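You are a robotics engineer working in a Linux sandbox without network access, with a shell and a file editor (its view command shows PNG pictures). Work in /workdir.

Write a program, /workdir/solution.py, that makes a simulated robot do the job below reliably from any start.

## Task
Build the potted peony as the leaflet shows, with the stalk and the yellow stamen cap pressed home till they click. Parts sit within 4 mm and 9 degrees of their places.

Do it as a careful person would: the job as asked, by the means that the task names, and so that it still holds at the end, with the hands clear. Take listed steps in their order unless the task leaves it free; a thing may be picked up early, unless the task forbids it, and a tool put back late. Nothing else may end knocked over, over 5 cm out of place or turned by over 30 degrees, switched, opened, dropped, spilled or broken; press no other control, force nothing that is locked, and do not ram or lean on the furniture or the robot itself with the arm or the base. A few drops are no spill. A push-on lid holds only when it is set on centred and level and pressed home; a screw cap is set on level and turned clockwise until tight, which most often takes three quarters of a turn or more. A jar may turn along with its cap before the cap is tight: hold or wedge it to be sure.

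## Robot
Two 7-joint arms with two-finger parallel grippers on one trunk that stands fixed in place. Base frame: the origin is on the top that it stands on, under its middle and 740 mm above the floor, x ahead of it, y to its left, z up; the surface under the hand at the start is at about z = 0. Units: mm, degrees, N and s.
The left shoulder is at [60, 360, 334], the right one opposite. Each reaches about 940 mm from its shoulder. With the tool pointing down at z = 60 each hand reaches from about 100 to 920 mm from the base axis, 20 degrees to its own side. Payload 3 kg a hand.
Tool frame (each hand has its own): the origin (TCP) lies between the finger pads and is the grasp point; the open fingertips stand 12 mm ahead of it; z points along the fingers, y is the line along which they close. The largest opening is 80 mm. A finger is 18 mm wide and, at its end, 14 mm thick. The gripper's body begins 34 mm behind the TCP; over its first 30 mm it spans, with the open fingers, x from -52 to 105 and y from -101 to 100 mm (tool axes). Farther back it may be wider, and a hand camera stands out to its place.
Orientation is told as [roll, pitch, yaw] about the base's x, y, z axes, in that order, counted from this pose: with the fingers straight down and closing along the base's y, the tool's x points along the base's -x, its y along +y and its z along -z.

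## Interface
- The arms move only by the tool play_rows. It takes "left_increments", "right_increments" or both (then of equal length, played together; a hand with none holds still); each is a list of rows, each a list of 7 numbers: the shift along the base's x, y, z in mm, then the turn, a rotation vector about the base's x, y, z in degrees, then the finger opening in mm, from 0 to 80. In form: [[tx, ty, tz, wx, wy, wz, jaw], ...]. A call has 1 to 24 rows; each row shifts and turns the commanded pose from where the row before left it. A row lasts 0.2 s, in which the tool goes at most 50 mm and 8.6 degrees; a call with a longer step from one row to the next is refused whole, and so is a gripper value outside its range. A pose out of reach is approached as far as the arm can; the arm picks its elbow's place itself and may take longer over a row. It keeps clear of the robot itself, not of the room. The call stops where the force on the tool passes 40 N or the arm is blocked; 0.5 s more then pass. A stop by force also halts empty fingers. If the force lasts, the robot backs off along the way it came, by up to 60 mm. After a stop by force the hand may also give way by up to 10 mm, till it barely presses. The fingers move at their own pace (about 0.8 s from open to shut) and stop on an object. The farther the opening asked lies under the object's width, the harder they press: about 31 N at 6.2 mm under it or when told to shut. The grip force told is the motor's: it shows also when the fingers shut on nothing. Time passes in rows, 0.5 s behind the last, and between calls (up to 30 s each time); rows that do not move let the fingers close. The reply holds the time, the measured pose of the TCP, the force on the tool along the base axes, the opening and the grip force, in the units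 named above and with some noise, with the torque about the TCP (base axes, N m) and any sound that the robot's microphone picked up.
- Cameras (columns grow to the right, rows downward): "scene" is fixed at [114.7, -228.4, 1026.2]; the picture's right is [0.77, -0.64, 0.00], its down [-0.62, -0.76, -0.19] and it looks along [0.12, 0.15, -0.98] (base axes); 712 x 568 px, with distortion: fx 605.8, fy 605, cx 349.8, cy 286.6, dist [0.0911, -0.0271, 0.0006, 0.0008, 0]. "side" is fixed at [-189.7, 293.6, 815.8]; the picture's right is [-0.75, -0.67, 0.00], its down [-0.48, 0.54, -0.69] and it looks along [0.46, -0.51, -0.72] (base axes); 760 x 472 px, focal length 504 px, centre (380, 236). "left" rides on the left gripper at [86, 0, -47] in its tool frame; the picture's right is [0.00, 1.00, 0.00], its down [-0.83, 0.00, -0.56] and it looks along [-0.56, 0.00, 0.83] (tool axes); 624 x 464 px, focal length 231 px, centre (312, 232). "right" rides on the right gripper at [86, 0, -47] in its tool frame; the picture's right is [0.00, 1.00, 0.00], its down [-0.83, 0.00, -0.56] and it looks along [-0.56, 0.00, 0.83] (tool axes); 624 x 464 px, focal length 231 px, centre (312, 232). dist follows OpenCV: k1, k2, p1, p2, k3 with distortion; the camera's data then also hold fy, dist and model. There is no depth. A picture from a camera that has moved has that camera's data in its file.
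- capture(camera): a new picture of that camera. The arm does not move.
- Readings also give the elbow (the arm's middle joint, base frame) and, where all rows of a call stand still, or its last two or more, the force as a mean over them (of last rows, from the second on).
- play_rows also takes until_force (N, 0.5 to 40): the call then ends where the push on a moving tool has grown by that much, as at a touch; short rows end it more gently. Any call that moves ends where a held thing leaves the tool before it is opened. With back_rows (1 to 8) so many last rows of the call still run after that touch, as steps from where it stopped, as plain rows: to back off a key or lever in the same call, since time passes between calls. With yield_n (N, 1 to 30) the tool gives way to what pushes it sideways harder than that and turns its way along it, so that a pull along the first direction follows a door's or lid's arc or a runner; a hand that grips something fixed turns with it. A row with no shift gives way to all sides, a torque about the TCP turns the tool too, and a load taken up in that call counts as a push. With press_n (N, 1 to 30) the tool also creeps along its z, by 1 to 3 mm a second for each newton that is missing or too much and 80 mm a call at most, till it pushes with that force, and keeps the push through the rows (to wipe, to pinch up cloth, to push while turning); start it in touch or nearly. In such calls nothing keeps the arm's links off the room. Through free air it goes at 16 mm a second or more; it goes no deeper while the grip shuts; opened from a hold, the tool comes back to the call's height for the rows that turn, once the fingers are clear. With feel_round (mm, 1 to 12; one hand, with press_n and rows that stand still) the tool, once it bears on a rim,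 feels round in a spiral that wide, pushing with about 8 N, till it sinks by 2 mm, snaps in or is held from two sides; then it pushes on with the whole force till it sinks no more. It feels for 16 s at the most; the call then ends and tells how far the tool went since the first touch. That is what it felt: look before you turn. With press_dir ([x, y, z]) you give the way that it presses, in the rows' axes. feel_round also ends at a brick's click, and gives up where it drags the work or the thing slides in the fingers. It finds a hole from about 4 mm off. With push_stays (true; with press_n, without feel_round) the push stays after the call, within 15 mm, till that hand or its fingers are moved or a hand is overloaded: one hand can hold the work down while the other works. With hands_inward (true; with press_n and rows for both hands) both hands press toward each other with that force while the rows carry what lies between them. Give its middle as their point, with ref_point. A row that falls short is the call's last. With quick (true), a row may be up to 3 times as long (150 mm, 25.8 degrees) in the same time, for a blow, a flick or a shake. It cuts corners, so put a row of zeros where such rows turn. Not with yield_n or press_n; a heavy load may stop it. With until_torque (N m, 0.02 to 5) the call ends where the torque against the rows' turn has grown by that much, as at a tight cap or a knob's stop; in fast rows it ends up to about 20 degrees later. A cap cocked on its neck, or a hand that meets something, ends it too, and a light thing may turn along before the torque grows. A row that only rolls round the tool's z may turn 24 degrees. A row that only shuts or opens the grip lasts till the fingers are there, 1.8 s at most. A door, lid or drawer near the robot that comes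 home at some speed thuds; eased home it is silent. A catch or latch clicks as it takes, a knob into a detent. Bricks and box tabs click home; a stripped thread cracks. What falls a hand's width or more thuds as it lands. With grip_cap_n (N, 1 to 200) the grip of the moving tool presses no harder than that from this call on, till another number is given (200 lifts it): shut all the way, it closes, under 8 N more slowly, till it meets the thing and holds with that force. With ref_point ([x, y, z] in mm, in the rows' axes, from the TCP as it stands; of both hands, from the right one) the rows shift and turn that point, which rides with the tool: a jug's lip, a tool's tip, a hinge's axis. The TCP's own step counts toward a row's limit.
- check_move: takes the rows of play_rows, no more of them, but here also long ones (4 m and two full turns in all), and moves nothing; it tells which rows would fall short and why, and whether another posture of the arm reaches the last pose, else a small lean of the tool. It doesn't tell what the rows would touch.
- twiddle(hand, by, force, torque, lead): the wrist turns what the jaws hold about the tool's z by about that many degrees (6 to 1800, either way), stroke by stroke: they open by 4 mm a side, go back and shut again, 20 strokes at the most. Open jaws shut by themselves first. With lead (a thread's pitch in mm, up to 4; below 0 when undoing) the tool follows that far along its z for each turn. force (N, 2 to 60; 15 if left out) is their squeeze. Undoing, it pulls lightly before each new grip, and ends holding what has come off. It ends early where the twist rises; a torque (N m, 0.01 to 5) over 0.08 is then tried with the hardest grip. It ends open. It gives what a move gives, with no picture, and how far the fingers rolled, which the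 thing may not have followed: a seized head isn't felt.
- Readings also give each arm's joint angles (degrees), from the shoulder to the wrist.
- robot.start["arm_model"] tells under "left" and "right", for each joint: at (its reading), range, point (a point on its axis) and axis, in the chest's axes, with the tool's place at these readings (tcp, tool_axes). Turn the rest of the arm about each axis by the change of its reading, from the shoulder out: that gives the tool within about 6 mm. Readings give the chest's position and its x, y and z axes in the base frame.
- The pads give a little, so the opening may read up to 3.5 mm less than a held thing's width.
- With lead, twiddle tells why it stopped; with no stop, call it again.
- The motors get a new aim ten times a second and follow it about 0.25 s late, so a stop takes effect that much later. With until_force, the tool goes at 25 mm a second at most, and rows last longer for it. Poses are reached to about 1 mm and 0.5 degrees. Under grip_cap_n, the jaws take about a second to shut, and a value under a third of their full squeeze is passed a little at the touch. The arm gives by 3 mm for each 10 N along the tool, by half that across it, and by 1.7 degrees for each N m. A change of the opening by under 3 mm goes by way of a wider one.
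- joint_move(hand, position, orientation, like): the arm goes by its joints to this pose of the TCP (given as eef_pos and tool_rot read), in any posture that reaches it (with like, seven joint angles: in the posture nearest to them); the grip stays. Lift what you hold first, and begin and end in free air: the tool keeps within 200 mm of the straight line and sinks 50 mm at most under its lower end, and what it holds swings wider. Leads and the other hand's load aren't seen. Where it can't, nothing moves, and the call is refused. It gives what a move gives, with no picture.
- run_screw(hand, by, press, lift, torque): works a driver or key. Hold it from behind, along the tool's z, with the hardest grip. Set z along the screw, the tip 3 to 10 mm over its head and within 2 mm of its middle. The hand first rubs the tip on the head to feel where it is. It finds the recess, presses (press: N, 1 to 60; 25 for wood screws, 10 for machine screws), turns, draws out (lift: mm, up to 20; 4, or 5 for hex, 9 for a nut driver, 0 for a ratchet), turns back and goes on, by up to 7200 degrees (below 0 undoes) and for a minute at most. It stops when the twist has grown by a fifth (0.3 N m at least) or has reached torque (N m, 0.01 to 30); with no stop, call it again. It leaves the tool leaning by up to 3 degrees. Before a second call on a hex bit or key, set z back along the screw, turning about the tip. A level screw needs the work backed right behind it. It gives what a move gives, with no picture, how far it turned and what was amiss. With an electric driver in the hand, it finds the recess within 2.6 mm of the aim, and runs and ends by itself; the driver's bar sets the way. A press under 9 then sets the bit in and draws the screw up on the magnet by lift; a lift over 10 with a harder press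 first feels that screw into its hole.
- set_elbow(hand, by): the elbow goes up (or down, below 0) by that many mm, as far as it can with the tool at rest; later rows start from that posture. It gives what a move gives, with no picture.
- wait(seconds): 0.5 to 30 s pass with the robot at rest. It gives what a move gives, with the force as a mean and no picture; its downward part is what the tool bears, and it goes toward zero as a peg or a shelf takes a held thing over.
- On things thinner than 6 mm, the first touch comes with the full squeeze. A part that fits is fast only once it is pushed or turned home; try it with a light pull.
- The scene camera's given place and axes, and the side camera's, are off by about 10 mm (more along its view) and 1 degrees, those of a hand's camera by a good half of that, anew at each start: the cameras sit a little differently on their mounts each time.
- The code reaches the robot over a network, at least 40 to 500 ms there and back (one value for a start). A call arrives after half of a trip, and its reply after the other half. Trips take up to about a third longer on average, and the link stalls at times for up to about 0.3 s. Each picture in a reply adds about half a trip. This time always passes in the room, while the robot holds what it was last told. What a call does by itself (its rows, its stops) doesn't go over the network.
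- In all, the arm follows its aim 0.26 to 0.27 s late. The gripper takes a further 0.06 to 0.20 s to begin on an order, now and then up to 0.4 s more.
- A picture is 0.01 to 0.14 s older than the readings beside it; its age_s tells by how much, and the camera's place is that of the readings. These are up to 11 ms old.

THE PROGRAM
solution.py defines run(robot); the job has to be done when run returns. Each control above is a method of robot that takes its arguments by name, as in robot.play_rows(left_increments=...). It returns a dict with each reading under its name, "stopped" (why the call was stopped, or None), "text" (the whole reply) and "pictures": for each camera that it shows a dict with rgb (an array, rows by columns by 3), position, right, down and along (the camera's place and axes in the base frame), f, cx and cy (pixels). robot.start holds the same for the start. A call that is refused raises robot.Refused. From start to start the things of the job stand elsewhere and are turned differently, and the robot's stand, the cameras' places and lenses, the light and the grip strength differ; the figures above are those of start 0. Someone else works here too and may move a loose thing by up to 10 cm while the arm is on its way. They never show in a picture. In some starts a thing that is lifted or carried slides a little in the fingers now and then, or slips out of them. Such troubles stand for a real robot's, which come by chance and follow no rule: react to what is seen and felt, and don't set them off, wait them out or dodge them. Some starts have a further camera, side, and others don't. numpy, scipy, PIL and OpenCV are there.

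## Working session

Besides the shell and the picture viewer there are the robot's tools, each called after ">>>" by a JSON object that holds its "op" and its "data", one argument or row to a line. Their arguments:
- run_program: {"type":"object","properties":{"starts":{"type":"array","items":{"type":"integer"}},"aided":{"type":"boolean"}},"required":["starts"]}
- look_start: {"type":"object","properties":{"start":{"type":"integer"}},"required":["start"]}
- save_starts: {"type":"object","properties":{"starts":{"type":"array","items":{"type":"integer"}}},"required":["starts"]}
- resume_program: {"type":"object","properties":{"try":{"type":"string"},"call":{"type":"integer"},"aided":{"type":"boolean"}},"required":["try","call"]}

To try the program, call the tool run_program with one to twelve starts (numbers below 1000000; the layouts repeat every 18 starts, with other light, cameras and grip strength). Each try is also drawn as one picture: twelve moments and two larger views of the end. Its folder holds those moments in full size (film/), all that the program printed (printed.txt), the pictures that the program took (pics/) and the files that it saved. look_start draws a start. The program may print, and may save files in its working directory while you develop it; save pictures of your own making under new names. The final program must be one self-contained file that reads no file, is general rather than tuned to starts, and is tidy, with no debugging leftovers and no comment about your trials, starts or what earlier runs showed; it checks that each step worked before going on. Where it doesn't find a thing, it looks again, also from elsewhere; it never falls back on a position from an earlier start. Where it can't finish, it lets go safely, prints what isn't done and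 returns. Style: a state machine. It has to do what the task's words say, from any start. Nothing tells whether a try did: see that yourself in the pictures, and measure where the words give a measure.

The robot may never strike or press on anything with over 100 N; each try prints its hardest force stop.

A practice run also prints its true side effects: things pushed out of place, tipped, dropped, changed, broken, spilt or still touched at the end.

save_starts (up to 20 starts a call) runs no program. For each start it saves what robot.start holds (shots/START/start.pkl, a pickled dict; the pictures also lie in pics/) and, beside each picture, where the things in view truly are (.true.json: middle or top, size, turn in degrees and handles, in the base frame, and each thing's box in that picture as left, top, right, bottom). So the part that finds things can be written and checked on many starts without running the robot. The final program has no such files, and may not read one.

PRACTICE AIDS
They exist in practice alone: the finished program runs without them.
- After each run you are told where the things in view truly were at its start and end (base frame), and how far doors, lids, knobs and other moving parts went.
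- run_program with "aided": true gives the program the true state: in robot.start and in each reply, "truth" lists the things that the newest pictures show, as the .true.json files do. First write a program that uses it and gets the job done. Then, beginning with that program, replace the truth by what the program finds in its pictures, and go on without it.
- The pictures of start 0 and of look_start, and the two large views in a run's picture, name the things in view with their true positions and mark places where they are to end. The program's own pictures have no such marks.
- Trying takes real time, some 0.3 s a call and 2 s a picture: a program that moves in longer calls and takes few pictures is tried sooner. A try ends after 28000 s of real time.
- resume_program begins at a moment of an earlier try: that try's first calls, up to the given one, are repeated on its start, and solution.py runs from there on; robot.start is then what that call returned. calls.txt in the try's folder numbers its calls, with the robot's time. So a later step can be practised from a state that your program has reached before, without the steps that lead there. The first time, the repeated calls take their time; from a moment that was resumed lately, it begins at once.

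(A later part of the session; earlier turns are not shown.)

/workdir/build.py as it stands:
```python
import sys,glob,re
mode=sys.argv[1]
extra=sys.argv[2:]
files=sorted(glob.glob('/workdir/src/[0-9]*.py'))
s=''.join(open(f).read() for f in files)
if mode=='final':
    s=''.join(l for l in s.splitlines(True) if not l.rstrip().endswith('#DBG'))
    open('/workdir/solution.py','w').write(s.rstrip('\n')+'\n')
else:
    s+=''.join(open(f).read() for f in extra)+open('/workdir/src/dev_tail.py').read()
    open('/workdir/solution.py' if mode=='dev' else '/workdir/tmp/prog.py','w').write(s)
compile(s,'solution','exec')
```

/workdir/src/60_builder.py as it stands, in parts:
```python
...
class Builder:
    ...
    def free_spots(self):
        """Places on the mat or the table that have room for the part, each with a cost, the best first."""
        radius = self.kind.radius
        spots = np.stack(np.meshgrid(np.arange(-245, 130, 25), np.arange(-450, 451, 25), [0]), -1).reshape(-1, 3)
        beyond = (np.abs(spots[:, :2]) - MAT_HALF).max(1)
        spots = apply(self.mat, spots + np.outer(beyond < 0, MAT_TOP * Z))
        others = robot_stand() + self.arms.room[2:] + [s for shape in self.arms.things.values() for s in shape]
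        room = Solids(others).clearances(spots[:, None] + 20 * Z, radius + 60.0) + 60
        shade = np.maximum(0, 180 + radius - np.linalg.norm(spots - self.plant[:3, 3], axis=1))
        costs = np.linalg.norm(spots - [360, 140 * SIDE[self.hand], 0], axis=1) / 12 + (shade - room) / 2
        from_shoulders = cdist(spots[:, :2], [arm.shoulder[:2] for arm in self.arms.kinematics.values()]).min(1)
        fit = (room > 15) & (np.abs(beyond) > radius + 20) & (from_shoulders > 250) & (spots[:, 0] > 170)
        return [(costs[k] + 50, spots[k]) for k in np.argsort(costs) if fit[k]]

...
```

```bash
cd /workdir && cat src/dev_tail.py; cat src/50_survey.py
```

```text
# ---- development only
import pickle, time, os
np.set_printoptions(suppress=True, precision=2, linewidth=200)
_state = {"n": 0, "robot": None, "truth": {}}


def _fmt(a):
    if isinstance(a, (float, np.floating)): return "%.2f" % a
    if isinstance(a, np.ndarray) and a.shape == (4, 4): return "%s z%s" % (np.round(a[:3, 3], 1), np.array2string(a[:3, 2], precision=3))
    return str(a)


def dbg(*a):
    r = _state["robot"]
    print("[%s c%s]" % (r.time if r else "", r.calls if r else ""), *[_fmt(x) for x in a], flush=True)


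def dbg_picture(p):
    _state["n"] += 1
    p.number = _state["n"]
    r = _state["robot"]
    if r is None or not r.save: return
    d = {k: v for k, v in p.__dict__.items() if k != "rgb"}
    d["png"] = cv2.imencode(".png", p.rgb)[1]
    d["truth"] = r.truth
    pickle.dump(d, open("p%03d.pkl" % p.number, "wb"))


def dbg_dump(tag, **k):
    r = _state["robot"]
    if r is None or not r.save: return
    _state["d"] = _state.get("d", 0) + 1
    k["tag"] = tag
    if "pictures" in k:
        k["cameras"] = [p.camera for p in k["pictures"]]
        k["pictures"] = [p.number for p in k["pictures"]]
    k["truth"] = list(_state["truth"].values())
    pickle.dump(k, open("d%03d.pkl" % _state["d"], "wb"))


def dbg_joints(hand, goal, got, refused=False):
    if _state["robot"].save:
        open("moves.txt", "a").write(" ".join([hand, str(int(refused))] + ["%.1f" % x for x in np.r_[_state["from"], goal, got]]) + "\n")
    if refused: dbg("refused", hand, _state["from"].round(), goal.round())
    elif np.abs(goal - got).max() > 15: dbg("joints off", hand, goal, got - goal)


class Spy:
    def __init__(s, robot, save=True):
        s.r, s.start, s.Refused, s.time, s.calls, s.truth, s.save = robot, robot.start, robot.Refused, 0, 0, robot.start.get("truth"), save
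        s.keep(s.truth)

    def keep(s, truth):
        seen = {}
        for t in truth or []:
            seen.setdefault(t["name"], []).append(t)
        for n, ts in seen.items():
            for t in ts:
                key = (n, tuple(t["centre"])) if n in ("stem sleeve", "folded teal t-shirt") else n
                _state["truth"][key] = t

    def __getattr__(s, name):
        def call(**k):
            s.calls += 1
            o = getattr(s.r, name)(**k)
            s.time = o.get("time", s.time)
            if name == "capture": s.truth = o.get("truth"); s.keep(s.truth)
            if o.get("heard"): dbg("heard", o["heard"])
            if o.get("stopped") and "as much as was asked" not in o["stopped"]: dbg("STOPPED", name, o["stopped"][:70], [(o[h + "_eef_pos"], o[h + "_opening"]) for h in HANDS if h + " hand" in o["stopped"]], o.get("hardest press of base, trunk or arm so far"))
            return o
        return call


_run = run


def run(robot):
    _state["robot"] = Spy(robot)
    t = time.process_time()
    try:
        _run(_state["robot"])
    finally:
        dbg("cpu", time.process_time() - t, "pictures", _state["n"], "MB", __import__("resource").getrusage(0).ru_maxrss // 1024)


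def dbg_fit(shape, pictures, poses, best, total, count):
    _state["fit"] = (total / np.maximum(count, 1), count)
    if _state["robot"] is not None:
        t, c = agreement(shape.whole, pictures, np.array(poses))
        dbg("  fit", [p.number for p in pictures], total / np.maximum(count, 1), count, (t - .3 * c).round(), best)


TRUE_NAMES = {"pot": "weighted pot", "stalk": "flower stalk", "lower sleeve": "stem sleeve", "upper sleeve": "stem sleeve"}


def dbg_state(b, state):
    _state["s"] = _state.get("s", 0) + 1
    dbg(state.__name__, (b.early + b.todo)[:1], b.hand, "s%d cpu %.0f" % (_state["s"], time.process_time()))
    plain = lambda v: {"grip": vars(v)} if isinstance(v, Grip) else {"option": vars(v)} if isinstance(v, Option) else v
    d = dict(b={k: plain(v) for k, v in vars(b).items() if k != "arms" and not callable(v)}, state=state.__name__,
             arms={k: v for k, v in vars(b.arms).items() if k in ("jaws", "mount_error", "load", "claimed", "whim", "trail", "self_room")},
             things={n: [vars(s) for s in ss] for n, ss in b.arms.things.items()},
             reply={k: v for k, v in b.arms.reply.items() if k.startswith(("left_", "right_"))})
    if _state["robot"].save: pickle.dump(d, open("s%03d.pkl" % _state["s"], "wb"))
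    elif _state.get("folder"): pickle.dump(d, open(_state["folder"] + "/s%03d.pkl" % _state["s"], "wb"))


def dbg_aim(b, pictures, part, found, plant):
    dbg_dump("aim", pictures=pictures, name=b.name, guess=part, found=found, plant=plant, plant_guess=b.plant, tool=b.arms.tool(b.hand))
    dbg("  eyes", [(round(azimuth_of(p.eye - part[:3, 3])), round(np.linalg.norm(p.eye - part[:3, 3]))) for p in pictures])
    if found is not None:
        h = inverse(found) @ b.arms.tool(b.hand); g = b.grip.held
        dbg("  in hand", inverse(b.arms.tool(b.hand))[:3, :3] @ (found[:3, 3] - part[:3, 3]), "tilt", angle_between(found[:3, 2], part[:3, 2]),
            "tcp r,h", np.hypot(*h[:2, 3]), h[2, 3], "lean", angle_between(h[:3, 2], -Z), "was", angle_between(g[:3, 2], -Z))
    if plant is not None:
        dbg("  plant", apply(plant, 246 * Z) - apply(b.plant, 246 * Z), apply(plant, 246 * Z))


def dbg_slide(arms, hand, goal):
    _state["slide"] = arms.posture(hand), arms.tool(hand)


def dbg_slid(arms, hand):
    if "slide" not in _state: return
    q, t = _state.pop("slide")
    f = arms.kinematics[hand].follow(q, along([t, arms.tool(hand)]))
    if f is None or np.abs(f[-1] - arms.posture(hand)).max() > 4: dbg("  drift", hand, q.round(), None if f is None else (f[-1] - q).round(), (arms.posture(hand) - q).round())
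# ---------------------------------------------------------------------------------------------------- the overview

def table_grid(step, height):
    xs, ys = np.arange(-40, 760, step), np.arange(-620, 620, step)
    return np.stack(np.broadcast_arrays(xs[:, None], ys[None, :], float(height)), -1)


def middle_of(layers):
    """The median over the pictures that show a place; NaN where none does."""
    ordered, count = np.sort(layers, 0), np.isfinite(layers).sum(0)
    return np.take_along_axis(ordered, np.maximum(count - 1, 0)[None] // 2, 0)[0]


def chroma_at(picture, points):
    """The picture's chroma at the points; NaN where it does not show them."""
    return np.where(picture.shows(points)[..., None], sample(picture.chroma(), picture.project(points)), np.nan)


def find_mat(pictures):
    """The pose of the blue-grey mat's middle on the wooden table."""
    step = 2.5
    grid = table_grid(step, MAT_TOP)
    blueness = np.clip(middle_of(np.array([chroma_at(p, grid) @ [-1, 1] for p in pictures])), -0.55, 0.1)
    blueness = np.nan_to_num(blueness - np.nanmean(blueness)).astype(np.float32)
    offsets = np.stack(np.broadcast_arrays(np.arange(-76, 77)[:, None], np.arange(-128, 129)[None, :], 0), -1) * step
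    best = 0, None
    for yaw in np.arange(-6, 6.1, 1.0):
        beyond = (np.abs(apply(turn(Z, -yaw), offsets))[..., :2] - MAT_HALF).max(-1)
        kernel = (-np.clip(beyond / step, -1, 1) * (np.abs(beyond) < 15)).astype(np.float32)
        score = cv2.filter2D(blueness, -1, 2 * kernel / np.abs(kernel).sum(), borderType=cv2.BORDER_CONSTANT)
        if score.max() > best[0]:
            best = score.max(), pose(grid[np.unravel_index(score.argmax(), score.shape)] * [1, 1, 0]) @ turn(Z, yaw)
    dbg("mat", best[0], best[1], azimuth_of(best[1][:3, 0]))  #DBG
    if best[0] < 0.08:
        raise Setback("the mat is not to be seen")
    return best[1]


def overviews(eye, target, roll):
    """Views of the target from about this eye, with about this roll."""
    return [Option(abs(twist) / 3 + rise / 4 + lift / 4, [viewing_pose(eye + rise * Z, target, roll + twist, lift)])
            for twist in (0, -20, 20, -45, 45, -80, 80) for rise in (0, 50) for lift in (0, 20)]


def first_views(hand):
    return overviews(np.array([400, 230 * SIDE[hand], 440]), np.array([310, 80 * SIDE[hand], 0]), 0)


# Eye and target for the left hand in the mat's frame, and the camera's roll; the right hand's are mirrored.
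TABLE_VIEWS = [((-110, 210, 400), (-120, 230, 0), 0), ((-120, 50, 400), (-150, 50, 0), -25),
               ((70, 250, 400), (80, 250, 0), 25), ((60, 60, 400), (60, 60, 0), -20)]
LEAFLET_VIEWS = [((40, 90, 330), (230, 20, 130), 0), ((130, 0, 380), (210, 0, 100), -75),
                 ((60, 200, 340), (220, 40, 120), 80), ((150, 110, 390), (200, 30, 90), 150)]


def survey_views(hand, mat, views):
    mirror = np.array([1, SIDE[hand], 1])
    return [overviews(apply(mat, eye * mirror), apply(mat, target * mirror), roll * SIDE[hand])
            for eye, target, roll in views]


# Chroma less that of the mat, which takes out the cast of the camera and the light.
COLOURS = {"ground": [(0, 0), (0.23, -0.27), (0.1, -0.07), (-0.8, 0)], "green": [(-0.25, -0.57)], "pale": [(0.28, 0)],
           "pink": [(0.6, 0.14), (1.05, 0.22)], "yellow": [(0.27, -1.0)]}
MAP_STEP = 2.0
LEVEL = 2.5


def mat_chroma(pictures, mat):
    points = apply(mat, np.stack(np.meshgrid(*[np.arange(-h, h, 8) for h in MAT_HALF], [MAT_TOP]), -1).reshape(-1, 3))
    return np.nanmedian([chroma_at(picture, points) for picture in pictures], (0, 1))


def colour_maps(pictures, casts, height, screens):
    """The table from above, in a plane at this height: how much of each colour each place has in most pictures."""
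    grid, shares = table_grid(MAP_STEP, height), {colour: [] for colour in COLOURS}
    for picture in pictures:
        chroma = (chroma_at(picture, grid) - casts[picture.hand]).astype(np.float32)
        rays = grid[::3, ::3] - picture.eye
        hidden = free_ranges(picture.eye, unit(rays), screens) < np.linalg.norm(rays, axis=-1)
        hidden |= angle_between(rays, -Z) > 58
        chroma[cv2.resize(hidden.astype(np.uint8), chroma.shape[1::-1]) > 0] = np.nan
        nearness = {colour: sum(((chroma[..., 0] - red) ** 2 + (chroma[..., 1] - blue) ** 2 + 0.002) ** -2
                                for red, blue in samples) for colour, samples in COLOURS.items()}
        for colour in COLOURS:
            shares[colour].append(nearness[colour] / sum(nearness.values()))
    return {colour: np.nan_to_num(middle_of(np.array(layers))) for colour, layers in shares.items()}


def spot(kind, maps, taken):
    """Where, outside of the solids, the part's footprint stands out best: its pose on the table, or None."""
    grid, share = table_grid(MAP_STEP, 20), maps[kind.colour].copy()
    marked = share > 0.02
    share[marked] *= Solids(taken).clearances(grid[marked][:, None], 0.0) > 1
    half = int(max(kind.radius, kind.length / 2) / MAP_STEP) + 12
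    span = np.arange(-half, half + 1) * MAP_STEP
    offsets = np.stack(np.broadcast_arrays(span[:, None], span, 0.0), -1)
    best, margin = (0.45 if kind.radius > 40 else 0.28, None), 8 if kind.rolls else 4
    spins = np.arange(0, 360 / kind.shape.folds, 8.0) if kind.shape.folds else [0.0]
    for spin in np.arange(0, 180, 2.5) if kind is STALK else spins:
        beyond = kind.footprint(apply(turn(Z, -spin), offsets))
        inside, around = beyond < -1, (beyond > margin) & (beyond < margin + 8)
        score = cv2.filter2D(share, -1, inside / inside.sum() - around / around.sum(), borderType=cv2.BORDER_CONSTANT)
        if score.max() > best[0]:
            place = grid[np.unravel_index(score.argmax(), score.shape)]
            best = score.max(), pose((*place[:2], MAT_TOP / 2)) @ turn(Z, spin)
    dbg("  spot", kind.colour, kind.radius, best[0], best[1] if best[1] is None else best[1][:2, 3])  #DBG
    return best[1]


def on_its_side(kind, middle, azimuth):
    return pose(middle) @ turn(Z, float(azimuth)) @ turn(Y, 90.0) @ pose(-kind.length / 2 * Z)


def at_rest(kind, found):
    """The measured pose made true to the mat or the table, where it lies about flat on one of them."""
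    axis = found[:3, 2] * [1, 1, 0] if lies(found) else Z
    pivot = kind.length / 2 if lies(found) else kind.shape.core.points[0, 2]
    flat = with_axis(found @ pose(pivot * Z), axis) @ pose(-pivot * Z)
    bottom = flat[2, 3] - kind.radius * lies(found)
    ground = MAT_TOP * (bottom > MAT_TOP / 2)
    level = angle_between(found[:3, 2], axis) < (LEVEL if kind is POT else 4) and abs(bottom - ground) < 3
    return shifted(flat, (ground - bottom) * Z) if level else found


def resting_poses(kind, place):
    """Guesses at how a part seen there may rest: upright, leaning, or on its side."""
    x, y, _ = kind.middle(place)
    if kind is STALK:
        return [place] + [on_its_side(kind, (x, y, 10), azimuth_of(-place[:3, 2]))] * int(lies(place))
    upright = turned_about(pose((x, y, MAT_TOP / 2)), kind.shape.core.points[0, 2], leanings(12 if kind is POT else 48, 12))
    return list(upright) + [on_its_side(kind, (x, y, 12), azimuth) for azimuth in range(0, 360, 15)] * kind.rolls


def locate(kind, pictures, place):
    """How the part that was seen at about this place lies in two close pictures, or None."""
    sides = [(kind.shape, resting_poses(kind, place))]
    if kind.underside:
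        sides.append((kind.underside, pose((*kind.middle(place)[:2], kind.height + 3), DOWN) @ leanings(24, 12)))
    fits = [(shape, shape.fit(pictures, guesses, (15, 15, 9))) for shape, guesses in sides]
    fits = [(shape.merit(pictures, found), found) for shape, found in fits if found is not None]
    return max(fits, key=lambda fit: fit[0], default=(0, None))[1]


def way_round(pictures, cap):
    """The cap's outline fits end for end too: the picture that looks most onto an end tells if the bore is there."""
    toward = [unit(picture.eye - CAP.middle(cap)) for picture in pictures]
    best = np.abs(toward @ cap[:3, 2]).argmax()
    both = [refine(CAP.shape.whole, pictures, place, 3) for place in (cap, end_for_end(cap, 17.2))]
    foot_first, top_first = sorted(both, key=lambda place: toward[best] @ place[:3, 2])
    total, count = agreement(CAP_BORE, [pictures[best]], foot_first[None])
    dbg("  bore", total, count, toward[best] @ cap[:3, 2])  #DBG
    return foot_first if total[0] > (0.3 + 0.35 * abs(toward[best] @ cap[:3, 2])) * count[0] else top_first


# ---------------------------------------------------------------------------------------------------- close views

EYE_TO_TOOL = [(abs(lift - 20) / 5, turn(Z, float(roll)) @ turn(X, -float(lift)) @ inverse(LENS))
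               for roll in range(0, 360, 30) for lift in (12, 28)]


def eyes_round(frame, elevations, ranges=(125, 165, 205)):
    """Places for the camera all round the frame's z, each with a cost."""
    middle = elevations[len(elevations) // 2]
    return [((distance - ranges[0]) / 4 + abs(elevation - middle) / 3, apply(frame, distance * heading(azimuth, elevation)))
            for azimuth in range(0, 360, 20) for elevation in elevations for distance in ranges]


def apart_from(picture, centre, eyes):
    """The eyes from which the centre is seen across the way that the picture shows it, the squarest cheapest."""
    angles = angle_between(np.array([eye for _, eye in eyes]) - centre, picture.eye - centre)
    return [(cost + max(0, 55 - angle, angle - 120) / 1.5, eye) for (cost, eye), angle in zip(eyes, angles) if angle > 30]


def seek_plant(pictures, plant, height):
    """Where the plant, built up to this height, may have been moved to: the pose that suits the pictures best."""
    outline = POT.shape.whole + wall(40, 25, 45, 1.0)
    if height > SOCKET_FLOOR:
        outline += stalk_tip(TIP_HEIGHT, TIP_HEIGHT - height)
    steps = np.arange(-112, 113, 3.5)
    poses = np.array([shifted(plant, (x, y, 0)) for x in steps for y in steps if np.hypot(x, y) < 114])
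    total, count = agreement(outline, pictures, poses, wide=True)
    best = np.argmax(total - 0.2 * count)
    dbg("  plant sought", total[best] / max(count[best], 1), count[best], poses[best])  #DBG
    return poses[best] if total[best] > 0.4 * count[best] + 10 else plant


def line_is_free(eye, point, solids, from_point=12):
    reach = np.linalg.norm(eye - point)
    return solids.clearances(point + np.arange(from_point, reach, 4)[:, None] * unit(eye - point), 0.0) > 1.5


def views_from(eyes, target):
    options = []
    for cost, eye in eyes:
        camera = with_axis(pose(eye, DOWN), target - eye)
        options += [Option(cost + extra, [camera @ to_tool]) for extra, to_tool in EYE_TO_TOOL]
    return options
```

```bash
cd /workdir && sed -i 's/np.arange(-450, 451, 25), \[0\]/np.arange(-400, 401, 25), [0]/' src/60_builder.py && grep -n "np.arange(-400" src/60_builder.py && python3 build.py dev && rm -rf tmp/src_021 && cp -r src tmp/src_021 && du -sh runs && df -h /workdir | tail -1
```

```text
287:        spots = np.stack(np.meshgrid(np.arange(-245, 130, 25), np.arange(-400, 401, 25), [0]), -1).reshape(-1, 3)
1.6G	runs
/dev/vda        252G  3.1G   79G   4% /
```

>>> {"op": "run_program", "data": {
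  "starts": [36,37,38,39,41,43,44,45,51]
}}

```text
start 36: the program ran to its end; ended at 1681 s after 869 calls; force stops 0; side effects: none; picture: runs/021_start36/film.png
truly, at the start (base frame, mm): weighted pot middle [264.0, -161.0, 41.0], turned 142.0 degrees; large leaf spray middle [381.0, 130.0, 18.0], turned -90.0 degrees; stem sleeve middle [365.0, -173.0, 21.0], turned -142.0 degrees; small leaf spray middle [242.0, 156.0, 18.0], turned -91.0 degrees; stem sleeve middle [157.0, 55.0, 6.0], turned -86.0 degrees; calyx middle [252.0, 51.0, 15.0], turned 56.0 degrees; large petal ring middle [296.0, -317.0, 24.0], turned -4.0 degrees; medium petal ring middle [112.0, -34.0, 16.0], turned 174.0 degrees; small petal ring middle [81.0, -156.0, 14.0], turned 63.0 degrees; flower stalk middle [429.0, -299.0, 113.0], turned -90.0 degrees; stamen cap middle [159.0, 138.0, 8.0], turned -90.0 degrees; leaflet middle [575.0, -50.0, 133.0], turned -90.0 degrees; teal t-shirt middle [443.0, -522.0, 26.0]; shirt basket middle [445.0, -530.0, 30.0], turned -90.0 degrees; peony board middle [315.0, -50.0, 18.0], turned -90.0 degrees
truly, at the end (base frame, mm): weighted pot middle [265.0, -160.0, 41.0], turned 141.0 degrees; large leaf spray middle [272.0, -147.0, 110.0], turned 62.0 degrees; stem sleeve middle [265.0, -160.0, 128.0], turned 143.0 degrees; small leaf spray middle [277.0, -159.0, 150.0], turned 2.0 degrees; stem sleeve middle [265.0, -161.0, 169.0], turned -18.0 degrees; calyx middle [264.0, -159.0, 189.0], turned 132.0 degrees; large petal ring middle [266.0, -161.0, 212.0], turned -20.0 degrees; medium petal ring middle [266.0, -161.0, 228.0], turned 97.0 degrees; small petal ring middle [265.0, -161.0, 241.0], turned 35.0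 degrees; flower stalk middle [265.0, -160.0, 149.0], turned -61.0 degrees; stamen cap middle [265.0, -160.0, 255.0], turned 166.0 degrees; folded teal t-shirt middle [400.0, 365.0, 31.0], turned -89.0 degrees; folded teal t-shirt middle [410.0, 370.0, 10.0], turned -91.0 degrees; teal t-shirt middle [443.0, -522.0, 26.0]; shirt basket middle [445.0, -530.0, 30.0], turned -90.0 degrees

[1515.5 c778]   bore [14.56] [21] -0.79
[1515.5 c778] pick ['stamen cap'] left s136 cpu 347
[1536.5 c785]   still at [0.69] [93] [0. 0. 0.]
[1538.7 c786]   drift left [ 146.   36.  -78.  157. -119.  -14. -168.] [-12.  -5.  10.  -0.   1.   8.  -4.] [-12.  -7.  10.   1.   6.   9. -10.]
[1542.9 c789]   shut 14.30 16 [-0.17  0.44  0.52] 24.00
[1545.6 c791] deliver ['stamen cap'] left s137 cpu 354
[1545.6 c791] carry ['stamen cap'] left s138 cpu 354
[1545.6 c791] move_aside ['stamen cap'] left s139 cpu 355
[1563.7 c799] find ['stamen cap'] left s140 cpu 356
[1573.2 c806]   fit [125, 126] [0.96 0.99] [77. 78.] [104. 104. 104. 104.] [369.6 150.    7.8] z[-0.003  0.005  1.   ]
[1573.2 c806]   bore [4.32] [21] 0.90
[1573.2 c806] pick ['stamen cap'] left s141 cpu 360
[1582.1 c810]   still at [0.79] [95] [0. 0. 0.]
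[1590.8 c816]   shut 14.10 15 [-0.59  0.57  0.8 ] 0.00
[1593.8 c818] deliver ['stamen cap'] left s142 cpu 362
[1593.8 c818] carry ['stamen cap'] left s143 cpu 362
[1599.3 c821] aim ['stamen cap'] left s144 cpu 362
[1606.7 c827]   fit [128, 129] [0.55 0.61] [42. 42.] [23.] [ 265.  -159.8    8.3] z[-0. -0.  1.]
[1606.7 c827]   fit [128, 129] [0.77 0.76] [54. 54.] [55. 56. 55. 55.] [ 264.6 -160.2  315.9] z[ 0.039 -0.047  0.998]
[1606.7 c827]   eyes [(-80, 134), (-41, 134)]
[1606.7 c827]   in hand [-0.06  0.05 -0.22] tilt 0.09 tcp r,h 0.03 22.68 lean 0.09 was 0.00
[1606.7 c827]   plant [0.77 0.13 1.02] [ 265.02 -159.85  254.31]
[1606.7 c827] thread ['stamen cap'] left s145 cpu 366
[1616.1 c831]   threaded 7 6.69 [0.9, -0.5, 0.4] 14.00
[1616.1 c831] release ['stamen cap'] left s146 cpu 366
[1619.9 c834] check ['stamen cap'] left s147 cpu 366
[1633.8 c844]   fit [130, 131] [0.68 0.7 ] [80. 80.] [55.] [ 264.6 -160.1  246.7] z[0.006 0.002 1.   ]
[1633.8 c844]   seat [-0.39 -0.29  1.89] 0.34 0.19
[1633.8 c844] press_home ['stamen cap'] left s148 cpu 368
[1653.8 c853] heard snap
[1653.8 c853]   pressed [ 0.18  0.15 10.39] [-0.4, -0.3, 0.6]
[1655.8 c854]   pressed [ 0.38 -1.05 10.49] [-1.1, 3.1, 19.9]
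[1657.6 c855] check ['stamen cap'] left s149 cpu 368
[1661.2 c858] refused left [ 37.   2.  -7. 143.  49.  87.  -3.] [ 19.   0. -23. 168. 102. 121. -11.]
[1677.7 c868]   fit [132, 133] [0.68 0.77] [79. 80.] [61.] [ 264.9 -160.1  245.7] z[0.018 0.018 1.   ]
[1677.7 c868]   seat [-0.1  -0.28  0.86] 1.46 -0.11
[1677.7 c868] next_part ['stamen cap'] left s150 cpu 370
[1677.7 c868] finish [] left s151 cpu 370
The peony is built.
[1681.4 c869] cpu 367.33 pictures 133 MB 304

start 37: the program ran to its end; ended at 1370 s after 727 calls; force stops 0; side effects: none; picture: runs/021_start37/film.png
truly, at the start (base frame, mm): weighted pot middle [254.0, 36.0, 41.0], turned -171.0 degrees; large leaf spray middle [381.0, 230.0, 18.0], turned -90.0 degrees; stem sleeve middle [218.0, -42.0, 21.0], turned 80.0 degrees; small leaf spray middle [165.0, 265.0, 18.0], turned -173.0 degrees; stem sleeve middle [272.0, 313.0, 21.0], turned 41.0 degrees; calyx middle [158.0, 148.0, 9.0], turned 170.0 degrees; large petal ring middle [385.0, -90.0, 24.0], turned -90.0 degrees; medium petal ring middle [210.0, -182.0, 24.0], turned -162.0 degrees; small petal ring middle [96.0, 10.0, 14.0], turned 5.0 degrees; flower stalk middle [429.0, -199.0, 113.0], turned -90.0 degrees; stamen cap middle [338.0, 51.0, 18.0], turned 17.0 degrees; leaflet middle [575.0, 50.0, 133.0], turned -90.0 degrees; folded teal t-shirt middle [400.0, 465.0, 31.0], turned -89.0 degrees; peony board middle [315.0, 50.0, 18.0], turned -90.0 degrees; folded teal t-shirt middle [410.0, 469.0, 10.0], turned -91.0 degrees; teal t-shirt middle [443.0, -422.0, 26.0]
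truly, at the end (base frame, mm): weighted pot middle [254.0, 36.0, 41.0], turned -171.0 degrees; large leaf spray middle [266.0, 26.0, 110.0], turned -44.0 degrees; small leaf spray middle [266.0, 39.0, 150.0], turned 13.0 degrees; stem sleeve middle [255.0, 36.0, 128.0], turned -2.0 degrees; calyx middle [252.0, 36.0, 189.0], turned -167.0 degrees; large petal ring middle [254.0, 36.0, 212.0], turned -49.0 degrees; medium petal ring middle [254.0, 35.0, 228.0], turned 95.0 degrees; small petal ring middle [254.0, 36.0, 241.0], turned 55.0 degrees; flower stalk middle [254.0, 36.0, 149.0], turned -30.0 degrees; stamen cap middle [254.0, 36.0, 255.0], turned 76.0 degrees; folded teal t-shirt middle [400.0, 465.0, 31.0], turned -89.0 degrees; teal t-shirt middle [443.0, -422.0, 26.0]; shirt basket middle [445.0, -430.0, 30.0], turned -90.0 degrees; folded teal t-shirt middle [410.0, 469.0, 10.0], turned -91.0 degrees
), (-79, 206)]
[1193.3 c633]   in hand [-0.92 -0.14 -0.04] tilt 0.74 tcp r,h 0.77 23.96 lean 0.74 was 0.00
[1193.3 c633]   plant [-0.15  0.31  0.31] [253.61  36.17 253.66]
[1193.3 c633] thread ['small petal ring'] left s118 cpu 271
[1205.2 c638]   threaded 18 18.92 [0.7, -0.8, -0.4] 54.50
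[1205.2 c638] release ['small petal ring'] left s119 cpu 271
[1209.3 c641] check ['small petal ring'] left s120 cpu 271
[1222.8 c649]   fit [95, 96] [0.79 0.85] [69. 69.] [81.] [253.9  36.  227.3] z[ 0.022 -0.02   1.   ]
[1222.8 c649]   seat [ 0.31 -0.22 -0.86] 1.71 -0.10
[1222.8 c649] next_part ['small petal ring'] left s121 cpu 272
[1222.8 c649] find ['stamen cap'] left s122 cpu 272
[1242.9 c659]   fit [97, 98] [1.02 1.01] [78. 78.] [114. 115. 115. 114.] [419.1  49.8   7.8] z[-0.01   0.001  1.   ]
[1242.9 c659]   bore [6.65] [21] 0.89
[1242.9 c659] pick ['stamen cap'] left s123 cpu 277
[1259.6 c666]   still at [0.78] [95] [0. 0. 0.]
[1268.1 c672]   shut 14.20 15 [-0.58 -0.02 -0.8 ] 0.00
[1270.8 c674] deliver ['stamen cap'] left s124 cpu 280
[1270.8 c674] carry ['stamen cap'] left s125 cpu 280
[1278.5 c677] aim ['stamen cap'] left s126 cpu 281
[1295.3 c687]   fit [100, 101] [0.55 0.58] [42. 42.] [22.] [253.8  36.    8.3] z[ 0. -0.  1.]
[1295.3 c687]   fit [100, 101] [0.77 0.75] [33. 42.] [38. 38. 38. -6.] [253.2  36.1 317.3] z[0.001 0.019 1.   ]
[1295.3 c687]   eyes [(-82, 126), (37, 121)]
[1295.3 c687]   in hand [ 0.1  -0.19 -1.95] tilt 0.03 tcp r,h 0.22 21.05 lean 0.03 was 0.00
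[1295.3 c687]   plant [ 0.18 -0.18  0.66] [253.79  35.98 254.32]
[1295.3 c687] thread ['stamen cap'] left s127 cpu 288
[1306.0 c692]   threaded 5 4.27 [0.3, 0.4, 0.6] 14.20
[1306.0 c692] release ['stamen cap'] left s128 cpu 288
[1309.8 c695] check ['stamen cap'] left s129 cpu 288
[1326.4 c706]   fit [102, 103] [0.72 0.77] [79. 80.] [72.] [253.5  36.  246.6] z[ 0.007 -0.011  1.   ]
[1326.4 c706]   seat [-0.27  0.    1.81] 0.74 -0.00
[1326.4 c706] press_home ['stamen cap'] left s130 cpu 290
[1341.5 c713] heard snap
[1341.5 c713]   pressed [-0.19 -0.48 10.38] [0.5, 0.3, -0.4]
[1343.4 c714]   pressed [ 0.81 -0.08 10.28] [-1.2, 1.9, 23.2]
[1345.2 c715] check ['stamen cap'] left s131 cpu 290
[1365.7 c726]   fit [104, 105] [0.73 0.77] [80. 79.] [68.] [254.2  36.3 245.4] z[-0.021 -0.024  0.999]
[1365.7 c726]   seat [0.36 0.29 0.61] 1.82 0.05
[1365.7 c726] next_part ['stamen cap'] left s132 cpu 292
[1365.7 c726] finish [] left s133 cpu 292
The peony is built.
[1369.5 c727] cpu 289.03 pictures 105 MB 305

start 38: the program ran to its end; ended at 1301 s after 715 calls; force stops 0; side effects: none; picture: runs/021_start38/film.png
truly, at the start (base frame, mm): weighted pot middle [345.0, 0.0, 41.0], turned -90.0 degrees; large leaf spray middle [431.0, 180.0, 18.0], turned -90.0 degrees; stem sleeve middle [333.0, -109.0, 21.0], turned 6.0 degrees; small leaf spray middle [287.0, 134.0, 18.0], turned 159.0 degrees; stem sleeve middle [135.0, 129.0, 13.0], turned 2.0 degrees; calyx middle [459.0, 57.0, 15.0], turned 58.0 degrees; large petal ring middle [435.0, -140.0, 24.0], turned -90.0 degrees; medium petal ring middle [204.0, -270.0, 18.0], turned -49.0 degrees; small petal ring middle [152.0, -104.0, 14.0], turned 88.0 degrees; flower stalk middle [482.0,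 -251.0, 113.0], turned -90.0 degrees; stamen cap middle [195.0, 137.0, 10.0], turned -98.0 degrees; leaflet middle [625.0, 0.0, 133.0], turned -90.0 degrees; teal t-shirt middle [493.0, -472.0, 26.0]; folded teal t-shirt middle [450.0, 415.0, 31.0], turned -89.0 degrees; shirt basket middle [495.0, -480.0, 30.0], turned -90.0 degrees; folded teal t-shirt middle [460.0, 420.0, 10.0], turned -91.0 degrees
truly, at the end (base frame, mm): weighted pot middle [345.0, 0.0, 41.0], turned -90.0 degrees; large leaf spray middle [345.0, -15.0, 110.0], turned -90.0 degrees; stem sleeve middle [345.0, 0.0, 128.0], turned 156.0 degrees; small leaf spray middle [335.0, -6.0, 150.0], turned -150.0 degrees; stem sleeve middle [345.0, 0.0, 169.0], turned 27.0 degrees; calyx middle [346.0, 2.0, 189.0], turned 68.0 degrees; large petal ring middle [345.0, -1.0, 212.0], turned -53.0 degrees; medium petal ring middle [345.0, 0.0, 228.0], turned -75.0 degrees; small petal ring middle [345.0, 1.0, 241.0], turned 163.0 degrees; flower stalk middle [345.0, 0.0, 149.0], turned -60.0 degrees; stamen cap middle [345.0, 0.0, 255.0], turned 150.0 degrees; folded teal t-shirt middle [450.0, 415.0, 31.0], turned -89.0 degrees; teal t-shirt middle [493.0, -472.0, 26.0]; folded teal t-shirt middle [460.0, 420.0, 10.0], turned -91.0 degrees; shirt basket middle [495.0, -480.0, 30.0], turned -90.0 degrees
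[-0.21  0.17  1.  ] [344.92   0.28 254.98]
[1142.9 c625] thread ['small petal ring'] right s122 cpu 259
[1154.5 c630]   threaded 18 16.97 [0.3, 0.3, 0.1] 53.60
[1154.5 c630] release ['small petal ring'] right s123 cpu 259
[1158.2 c633] check ['small petal ring'] right s124 cpu 259
[1171.4 c641]   fit [98, 99] [0.77 0.9 ] [69. 69.] [89.] [344.   -0.2 227.4] z[0.031 0.037 0.999]
[1171.4 c641]   seat [-0.9  -0.49 -2.1 ] 2.79 -0.17
[1171.4 c641] next_part ['small petal ring'] right s125 cpu 260
[1171.4 c641] find ['stamen cap'] right s126 cpu 260
[1188.3 c651]   fit [100, 101] [1.01 0.86] [78. 77.] [104.  87. 104. 103.] [195.3 136.6   0.3] z[-0.005 -0.005  1.   ]
[1188.3 c651]   bore [3.97] [21] 0.91
[1188.3 c651] pick ['stamen cap'] left s127 cpu 266
[1203.1 c657]   still at [0.87] [93] [0. 0. 0.]
[1211.1 c663]   shut 14.10 15 [-1.03  0.47  0.4 ] 0.00
[1213.7 c665] deliver ['stamen cap'] left s128 cpu 268
[1213.7 c665] carry ['stamen cap'] left s129 cpu 268
[1219.4 c667] joints off left [ 99.5   4.4 -22.4 159.3 153.7 -11.3 -43.7] [-13.1  -0.4  15.4   1.   -7.1  -0.4   9. ]
[1227.1 c671] aim ['stamen cap'] left s130 cpu 270
[1236.5 c678]   fit [103, 104] [0.5 0.6] [42. 42.] [21.] [345.    0.3   8.2] z[ 0. -0.  1.]
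[1236.5 c678]   fit [103, 104] [0.75 0.95] [55. 45.] [56. 53. 54. 55.] [345.4  -0.6 317.6] z[ 0.025 -0.027  0.999]
[1236.5 c678]   eyes [(-80, 146), (-39, 142)]
[1236.5 c678]   in hand [-1.06  0.28  0.13] tilt 0.07 tcp r,h 1.32 23.13 lean 0.07 was 0.00
[1236.5 c678]   plant [ 0.11 -0.08 -0.83] [345.03   0.2  254.15]
[1236.5 c678] thread ['stamen cap'] left s131 cpu 274
[1246.8 c683]   threaded 7 6.68 [-0.4, -1.0, -0.1] 14.00
[1246.8 c683] release ['stamen cap'] left s132 cpu 274
[1250.4 c686] check ['stamen cap'] left s133 cpu 274
[1262.0 c695]   fit [105, 106] [0.76 0.76] [80. 80.] [70.] [345.1   0.2 246.6] z[-0.009 -0.008  1.   ]
[1262.0 c695]   seat [ 0.11 -0.01  1.94] 0.68 -0.05
[1262.0 c695] press_home ['stamen cap'] left s134 cpu 276
[1280.9 c704] heard snap
[1280.9 c704]   pressed [-0.73 -0.3  10.55] [0.9, -1.3, 2.1]
[1282.8 c705]   pressed [ 0.57 -0.8  10.55] [-2.5, 1.7, 21.0]
[1284.4 c706] check ['stamen cap'] left s135 cpu 276
[1297.3 c714]   fit [107, 108] [0.79 0.73] [79. 80.] [67.] [345.2   0.  246. ] z[-0.051 -0.041  0.998]
[1297.3 c714]   seat [ 0.15 -0.17  1.31] 3.75 -0.18
[1297.3 c714] next_part ['stamen cap'] left s136 cpu 277
[1297.3 c714] finish [] left s137 cpu 277
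The peony is built.
[1301.3 c715] cpu 274.81 pictures 108 MB 303

start 39: the program ran to its end; ended at 1325 s after 758 calls; force stops 0; side effects: none; picture: runs/021_start39/film.png
truly, at the start (base frame, mm): weighted pot middle [311.0, 105.0, 41.0], turned -172.0 degrees; large leaf spray middle [453.0, 312.0, 18.0], turned -173.0 degrees; stem sleeve middle [482.0, 166.0, 21.0], turned -20.0 degrees; small leaf spray middle [145.0, 196.0, 10.0], turned -132.0 degrees; stem sleeve middle [272.0, 194.0, 21.0], turned -108.0 degrees; calyx middle [323.0, 303.0, 15.0], turned -20.0 degrees; large petal ring middle [435.0, -40.0, 24.0], turned -90.0 degrees; medium petal ring middle [373.0, -170.0, 24.0], turned 55.0 degrees; small petal ring middle [251.0, -130.0, 22.0], turned -30.0 degrees; flower stalk middle [482.0, -151.0, 113.0], turned -90.0 degrees; stamen cap middle [555.0, -170.0, 10.0], turned 139.0 degrees; teal t-shirt middle [493.0, -372.0, 26.0]; shirt basket middle [495.0, -380.0, 30.0], turned -90.0 degrees; leaflet middle [625.0, 100.0, 133.0], turned -90.0 degrees; folded teal t-shirt middle [450.0, 515.0, 31.0], turned -89.0 degrees; folded teal t-shirt middle [460.0, 520.0, 10.0], turned -91.0 degrees
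truly, at the end (base frame, mm): weighted pot middle [311.0, 105.0, 41.0], turned -172.0 degrees; large leaf spray middle [325.0, 113.0, 110.0], turned 29.0 degrees; stem sleeve middle [312.0, 105.0, 128.0], turned -99.0 degrees; small leaf spray middle [322.0, 100.0, 150.0], turned -30.0 degrees; stem sleeve middle [312.0, 105.0, 169.0], turned -22.0 degrees; calyx middle [311.0, 103.0, 189.0], turned -114.0 degrees; large petal ring middle [312.0, 105.0, 212.0], turned -52.0 degrees; medium petal ring middle [310.0, 106.0, 228.0], turned -41.0 degrees; small petal ring middle [310.0, 104.0, 241.0], turned 0.0 degrees; flower stalk middle [311.0, 105.0, 149.0], turned -30.0 degrees; stamen cap middle [311.0, 105.0, 255.0], turned -31.0 degrees; teal t-shirt middle [493.0, -372.0, 26.0]; shirt basket middle [495.0, -380.0, 30.0], turned -90.0 degrees; folded teal t-shirt middle [450.0, 515.0, 31.0], turned -89.0 degrees
.0 c664]   in hand [-0.4   0.21  0.59] tilt 0.91 tcp r,h 0.59 24.38 lean 0.91 was 0.00
[1162.0 c664]   plant [ 0.12 -0.14  0.65] [311.15 105.05 253.77]
[1162.0 c664] thread ['small petal ring'] right s122 cpu 273
[1173.3 c669]   threaded 18 17.55 [0.8, 0.8, -0.5] 54.40
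[1173.3 c669] release ['small petal ring'] right s123 cpu 273
[1176.8 c672] check ['small petal ring'] right s124 cpu 273
[1187.3 c682]   fit [106, 107] [0.82 0.66] [69. 69.] [93.] [310.6 105.  227.6] z[ 0.034 -0.035  0.999]
[1187.3 c682]   seat [-0.5  -0.09 -0.67] 2.80 0.24
[1187.3 c682] next_part ['small petal ring'] right s125 cpu 275
[1187.3 c682] find ['stamen cap'] right s126 cpu 275
[1206.5 c691]   fit [108, 109] [0.89 0.82] [77. 78.] [88. 78. 87. 88.] [ 555.4 -170.3   -0.2] z[-0.01   0.009  1.   ]
[1206.5 c691]   bore [-0.44] [21] 0.90
[1206.5 c691] pick ['stamen cap'] right s127 cpu 280
[1222.5 c697]   still at [0.78] [93] [0. 0. 0.]
[1230.2 c703]   shut 14.30 15 [-1.74  0.34 -0.3 ] 12.00
[1232.6 c705] deliver ['stamen cap'] right s128 cpu 282
[1232.6 c705] carry ['stamen cap'] right s129 cpu 282
[1244.7 c711] aim ['stamen cap'] right s130 cpu 283
[1262.4 c721]   fit [111, 112] [0.64 0.5 ] [42. 42.] [23.] [310.1 105.1   8.1] z[0. 0. 1.]
[1262.4 c721]   fit [111, 112] [0.95 0.83] [40. 51.] [53. 53. 53. 52.] [309.7 106.1 316.1] z[ 0.018 -0.01   1.   ]
[1262.4 c721]   eyes [(-21, 127), (79, 166)]
[1262.4 c721]   in hand [-1.47  0.68 -0.94] tilt 0.07 tcp r,h 1.41 22.39 lean 12.07 was 12.00
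[1262.4 c721]   plant [-0.89  0.09  0.29] [310.26 105.14 254.06]
[1262.4 c721] thread ['stamen cap'] right s131 cpu 290
[1272.5 c726]   threaded 5 4.55 [0.8, -1.0, 1.1] 14.30
[1272.5 c726] release ['stamen cap'] right s132 cpu 291
[1276.0 c729] check ['stamen cap'] right s133 cpu 291
[1287.2 c738]   fit [113, 114] [0.69 0.78] [80. 80.] [69.] [310.5 104.6 246.5] z[-0.002  0.009  1.   ]
[1287.2 c738]   seat [ 0.21 -0.49  1.98] 0.54 0.21
[1287.2 c738] press_home ['stamen cap'] right s134 cpu 292
[1304.7 c746] heard snap
[1304.7 c746]   pressed [-0.66  0.36 10.74] [-0.1, -0.9, 0.4]
[1307.0 c747]   pressed [-0.56  0.56 10.74] [0.3, 0.5, 1.0]
[1308.6 c748] check ['stamen cap'] right s135 cpu 293
[1319.7 c756]   fit [115, 116] [0.75 0.7 ] [79. 80.] [66.] [311.1 105.2 245.6] z[-0.025 -0.01   1.   ]
[1319.7 c756]   seat [0.82 0.04 1.  ] 1.57 0.18
[1319.7 c756] next_part ['stamen cap'] right s136 cpu 294
[1319.7 c756] finish [] right s137 cpu 294
The peony is built.
[1324.7 c758] cpu 291.70 pictures 116 MB 306

start 41: the program ran to its end; ended at 1302 s after 692 calls; force stops 0; side effects: none; picture: runs/021_start41/film.png
truly, at the start (base frame, mm): weighted pot middle [446.0, -9.0, 41.0], turned -90.0 degrees; large leaf spray middle [431.0, 180.0, 18.0], turned -90.0 degrees; stem sleeve middle [298.0, -20.0, 21.0], turned -178.0 degrees; small leaf spray middle [211.0, 237.0, 18.0], turned 140.0 degrees; stem sleeve middle [344.0, 54.0, 21.0], turned -139.0 degrees; calyx middle [288.0, 38.0, 15.0], turned 103.0 degrees; large petal ring middle [435.0, -140.0, 24.0], turned -90.0 degrees; medium petal ring middle [287.0, -193.0, 24.0], turned -26.0 degrees; small petal ring middle [225.0, -63.0, 22.0], turned 124.0 degrees; flower stalk middle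 [482.0, -251.0, 113.0], turned -90.0 degrees; stamen cap middle [139.0, -42.0, 10.0], turned -72.0 degrees; leaflet middle [628.0, 10.0, 133.0], turned -90.0 degrees; folded teal t-shirt middle [450.0, 415.0, 31.0], turned -89.0 degrees; folded teal t-shirt middle [460.0, 420.0, 10.0], turned -91.0 degrees; teal t-shirt middle [493.0, -472.0, 26.0]; shirt basket middle [495.0, -480.0, 30.0], turned -90.0 degrees
truly, at the end (base frame, mm): weighted pot middle [446.0, -9.0, 41.0], turned -90.0 degrees; large leaf spray middle [459.0, 0.0, 110.0], turned 34.0 degrees; stem sleeve middle [447.0, -10.0, 169.0], turned -175.0 degrees; small leaf spray middle [437.0, -16.0, 150.0], turned -145.0 degrees; stem sleeve middle [446.0, -9.0, 128.0], turned -81.0 degrees; calyx middle [446.0, -12.0, 189.0], turned -94.0 degrees; large petal ring middle [446.0, -10.0, 212.0], turned -90.0 degrees; medium petal ring middle [447.0, -10.0, 228.0], turned 118.0 degrees; small petal ring middle [446.0, -9.0, 241.0], turned 93.0 degrees; flower stalk middle [446.0, -9.0, 149.0], turned -45.0 degrees; stamen cap middle [446.0, -9.0, 255.0], turned 109.0 degrees; folded teal t-shirt middle [450.0, 415.0, 31.0], turned -89.0 degrees; teal t-shirt middle [493.0, -472.0, 26.0]; folded teal t-shirt middle [460.0, 420.0, 10.0], turned -91.0 degrees; shirt basket middle [495.0, -480.0, 30.0], turned -90.0 degrees
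 plant [-0.02 -0.25  0.16] [445.72  -9.28 253.35]
[1143.4 c605] thread ['small petal ring'] right s119 cpu 251
[1155.1 c610]   threaded 13 12.82 [-0.9, 0.0, 1.4] 55.10
[1155.1 c610] release ['small petal ring'] right s120 cpu 251
[1159.0 c613] check ['small petal ring'] right s121 cpu 251
[1171.2 c622]   fit [97, 98] [0.74 0.79] [69. 69.] [84.] [445.5  -8.4 227.2] z[-0.013  0.016  1.   ]
[1171.2 c622]   seat [-0.22  0.91 -0.61] 1.18 -0.05
[1171.2 c622] next_part ['small petal ring'] right s122 cpu 253
[1171.2 c622] find ['stamen cap'] right s123 cpu 253
[1187.2 c630]   fit [99, 100] [0.89 1.  ] [78. 78.] [99. 99. 99. 99.] [138.7 -42.   -0.2] z[-0.006  0.004  1.   ]
[1187.2 c630]   bore [1.78] [21] 0.90
[1187.2 c630] pick ['stamen cap'] right s124 cpu 258
[1197.5 c634]   still at [0.83] [93] [1. 0. 0.]
[1205.7 c640]   shut 14.30 15 [-0.    0.44  0.5 ] 12.00
[1208.5 c642] deliver ['stamen cap'] right s125 cpu 259
[1208.5 c642] carry ['stamen cap'] right s126 cpu 259
[1208.5 c643] refused right [ 32.  16.  52. 153. 125.  -9.  30.] [ 39.   7.  26. 136.  57.  30. -12.]
[1216.8 c647] aim ['stamen cap'] right s127 cpu 260
[1229.9 c655]   fit [102, 103] [0.61 0.61] [42. 42.] [26.] [445.7  -8.9   8.7] z[0. 0. 1.]
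[1229.9 c655]   fit [102, 103] [0.63 0.69] [57. 57.] [53. 53. 53. 36.] [445.2  -8.5 315. ] z[-0.024  0.042  0.999]
[1229.9 c655]   eyes [(80, 136), (120, 135)]
[1229.9 c655]   in hand [-1.43  0.24 -0.16] tilt 0.06 tcp r,h 1.29 23.24 lean 11.98 was 12.00
[1229.9 c655]   plant [-0.01  0.45  1.35] [445.72  -8.83 254.69]
[1229.9 c655] thread ['stamen cap'] right s128 cpu 265
[1241.0 c660]   threaded 7 6.74 [0.6, 0.1, -0.2] 14.20
[1241.0 c660] release ['stamen cap'] right s129 cpu 265
[1244.7 c663] check ['stamen cap'] right s130 cpu 265
[1259.2 c671]   fit [104, 105] [0.8  0.68] [79. 79.] [67.] [446.5  -9.2 246.6] z[-0.035  0.016  0.999]
[1259.2 c671]   seat [ 0.74 -0.33  1.37] 2.21 -0.11
[1259.2 c671] press_home ['stamen cap'] right s131 cpu 266
[1278.2 c679] heard snap
[1278.2 c679]   pressed [-0.02  0.23  9.91] [0.0, -0.1, 0.6]
[1280.2 c680]   pressed [ 0.08 -0.27  9.91] [-0.4, -0.1, 3.5]
[1282.1 c681] check ['stamen cap'] right s132 cpu 267
[1295.4 c690]   fit [106, 107] [0.72 0.72] [79. 80.] [62.] [446.6  -8.9 245.9] z[-0.012  0.019  1.   ]
[1295.4 c690]   seat [ 0.93 -0.05  0.71] 1.26 -0.14
[1295.4 c690] next_part ['stamen cap'] right s133 cpu 268
[1295.4 c690] finish [] right s134 cpu 268
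The peony is built.
[1301.5 c692] cpu 266.03 pictures 107 MB 303

start 43: the program ran to its end; ended at 1214 s after 660 calls; force stops 0; side effects: none; picture: runs/021_start43/film.png
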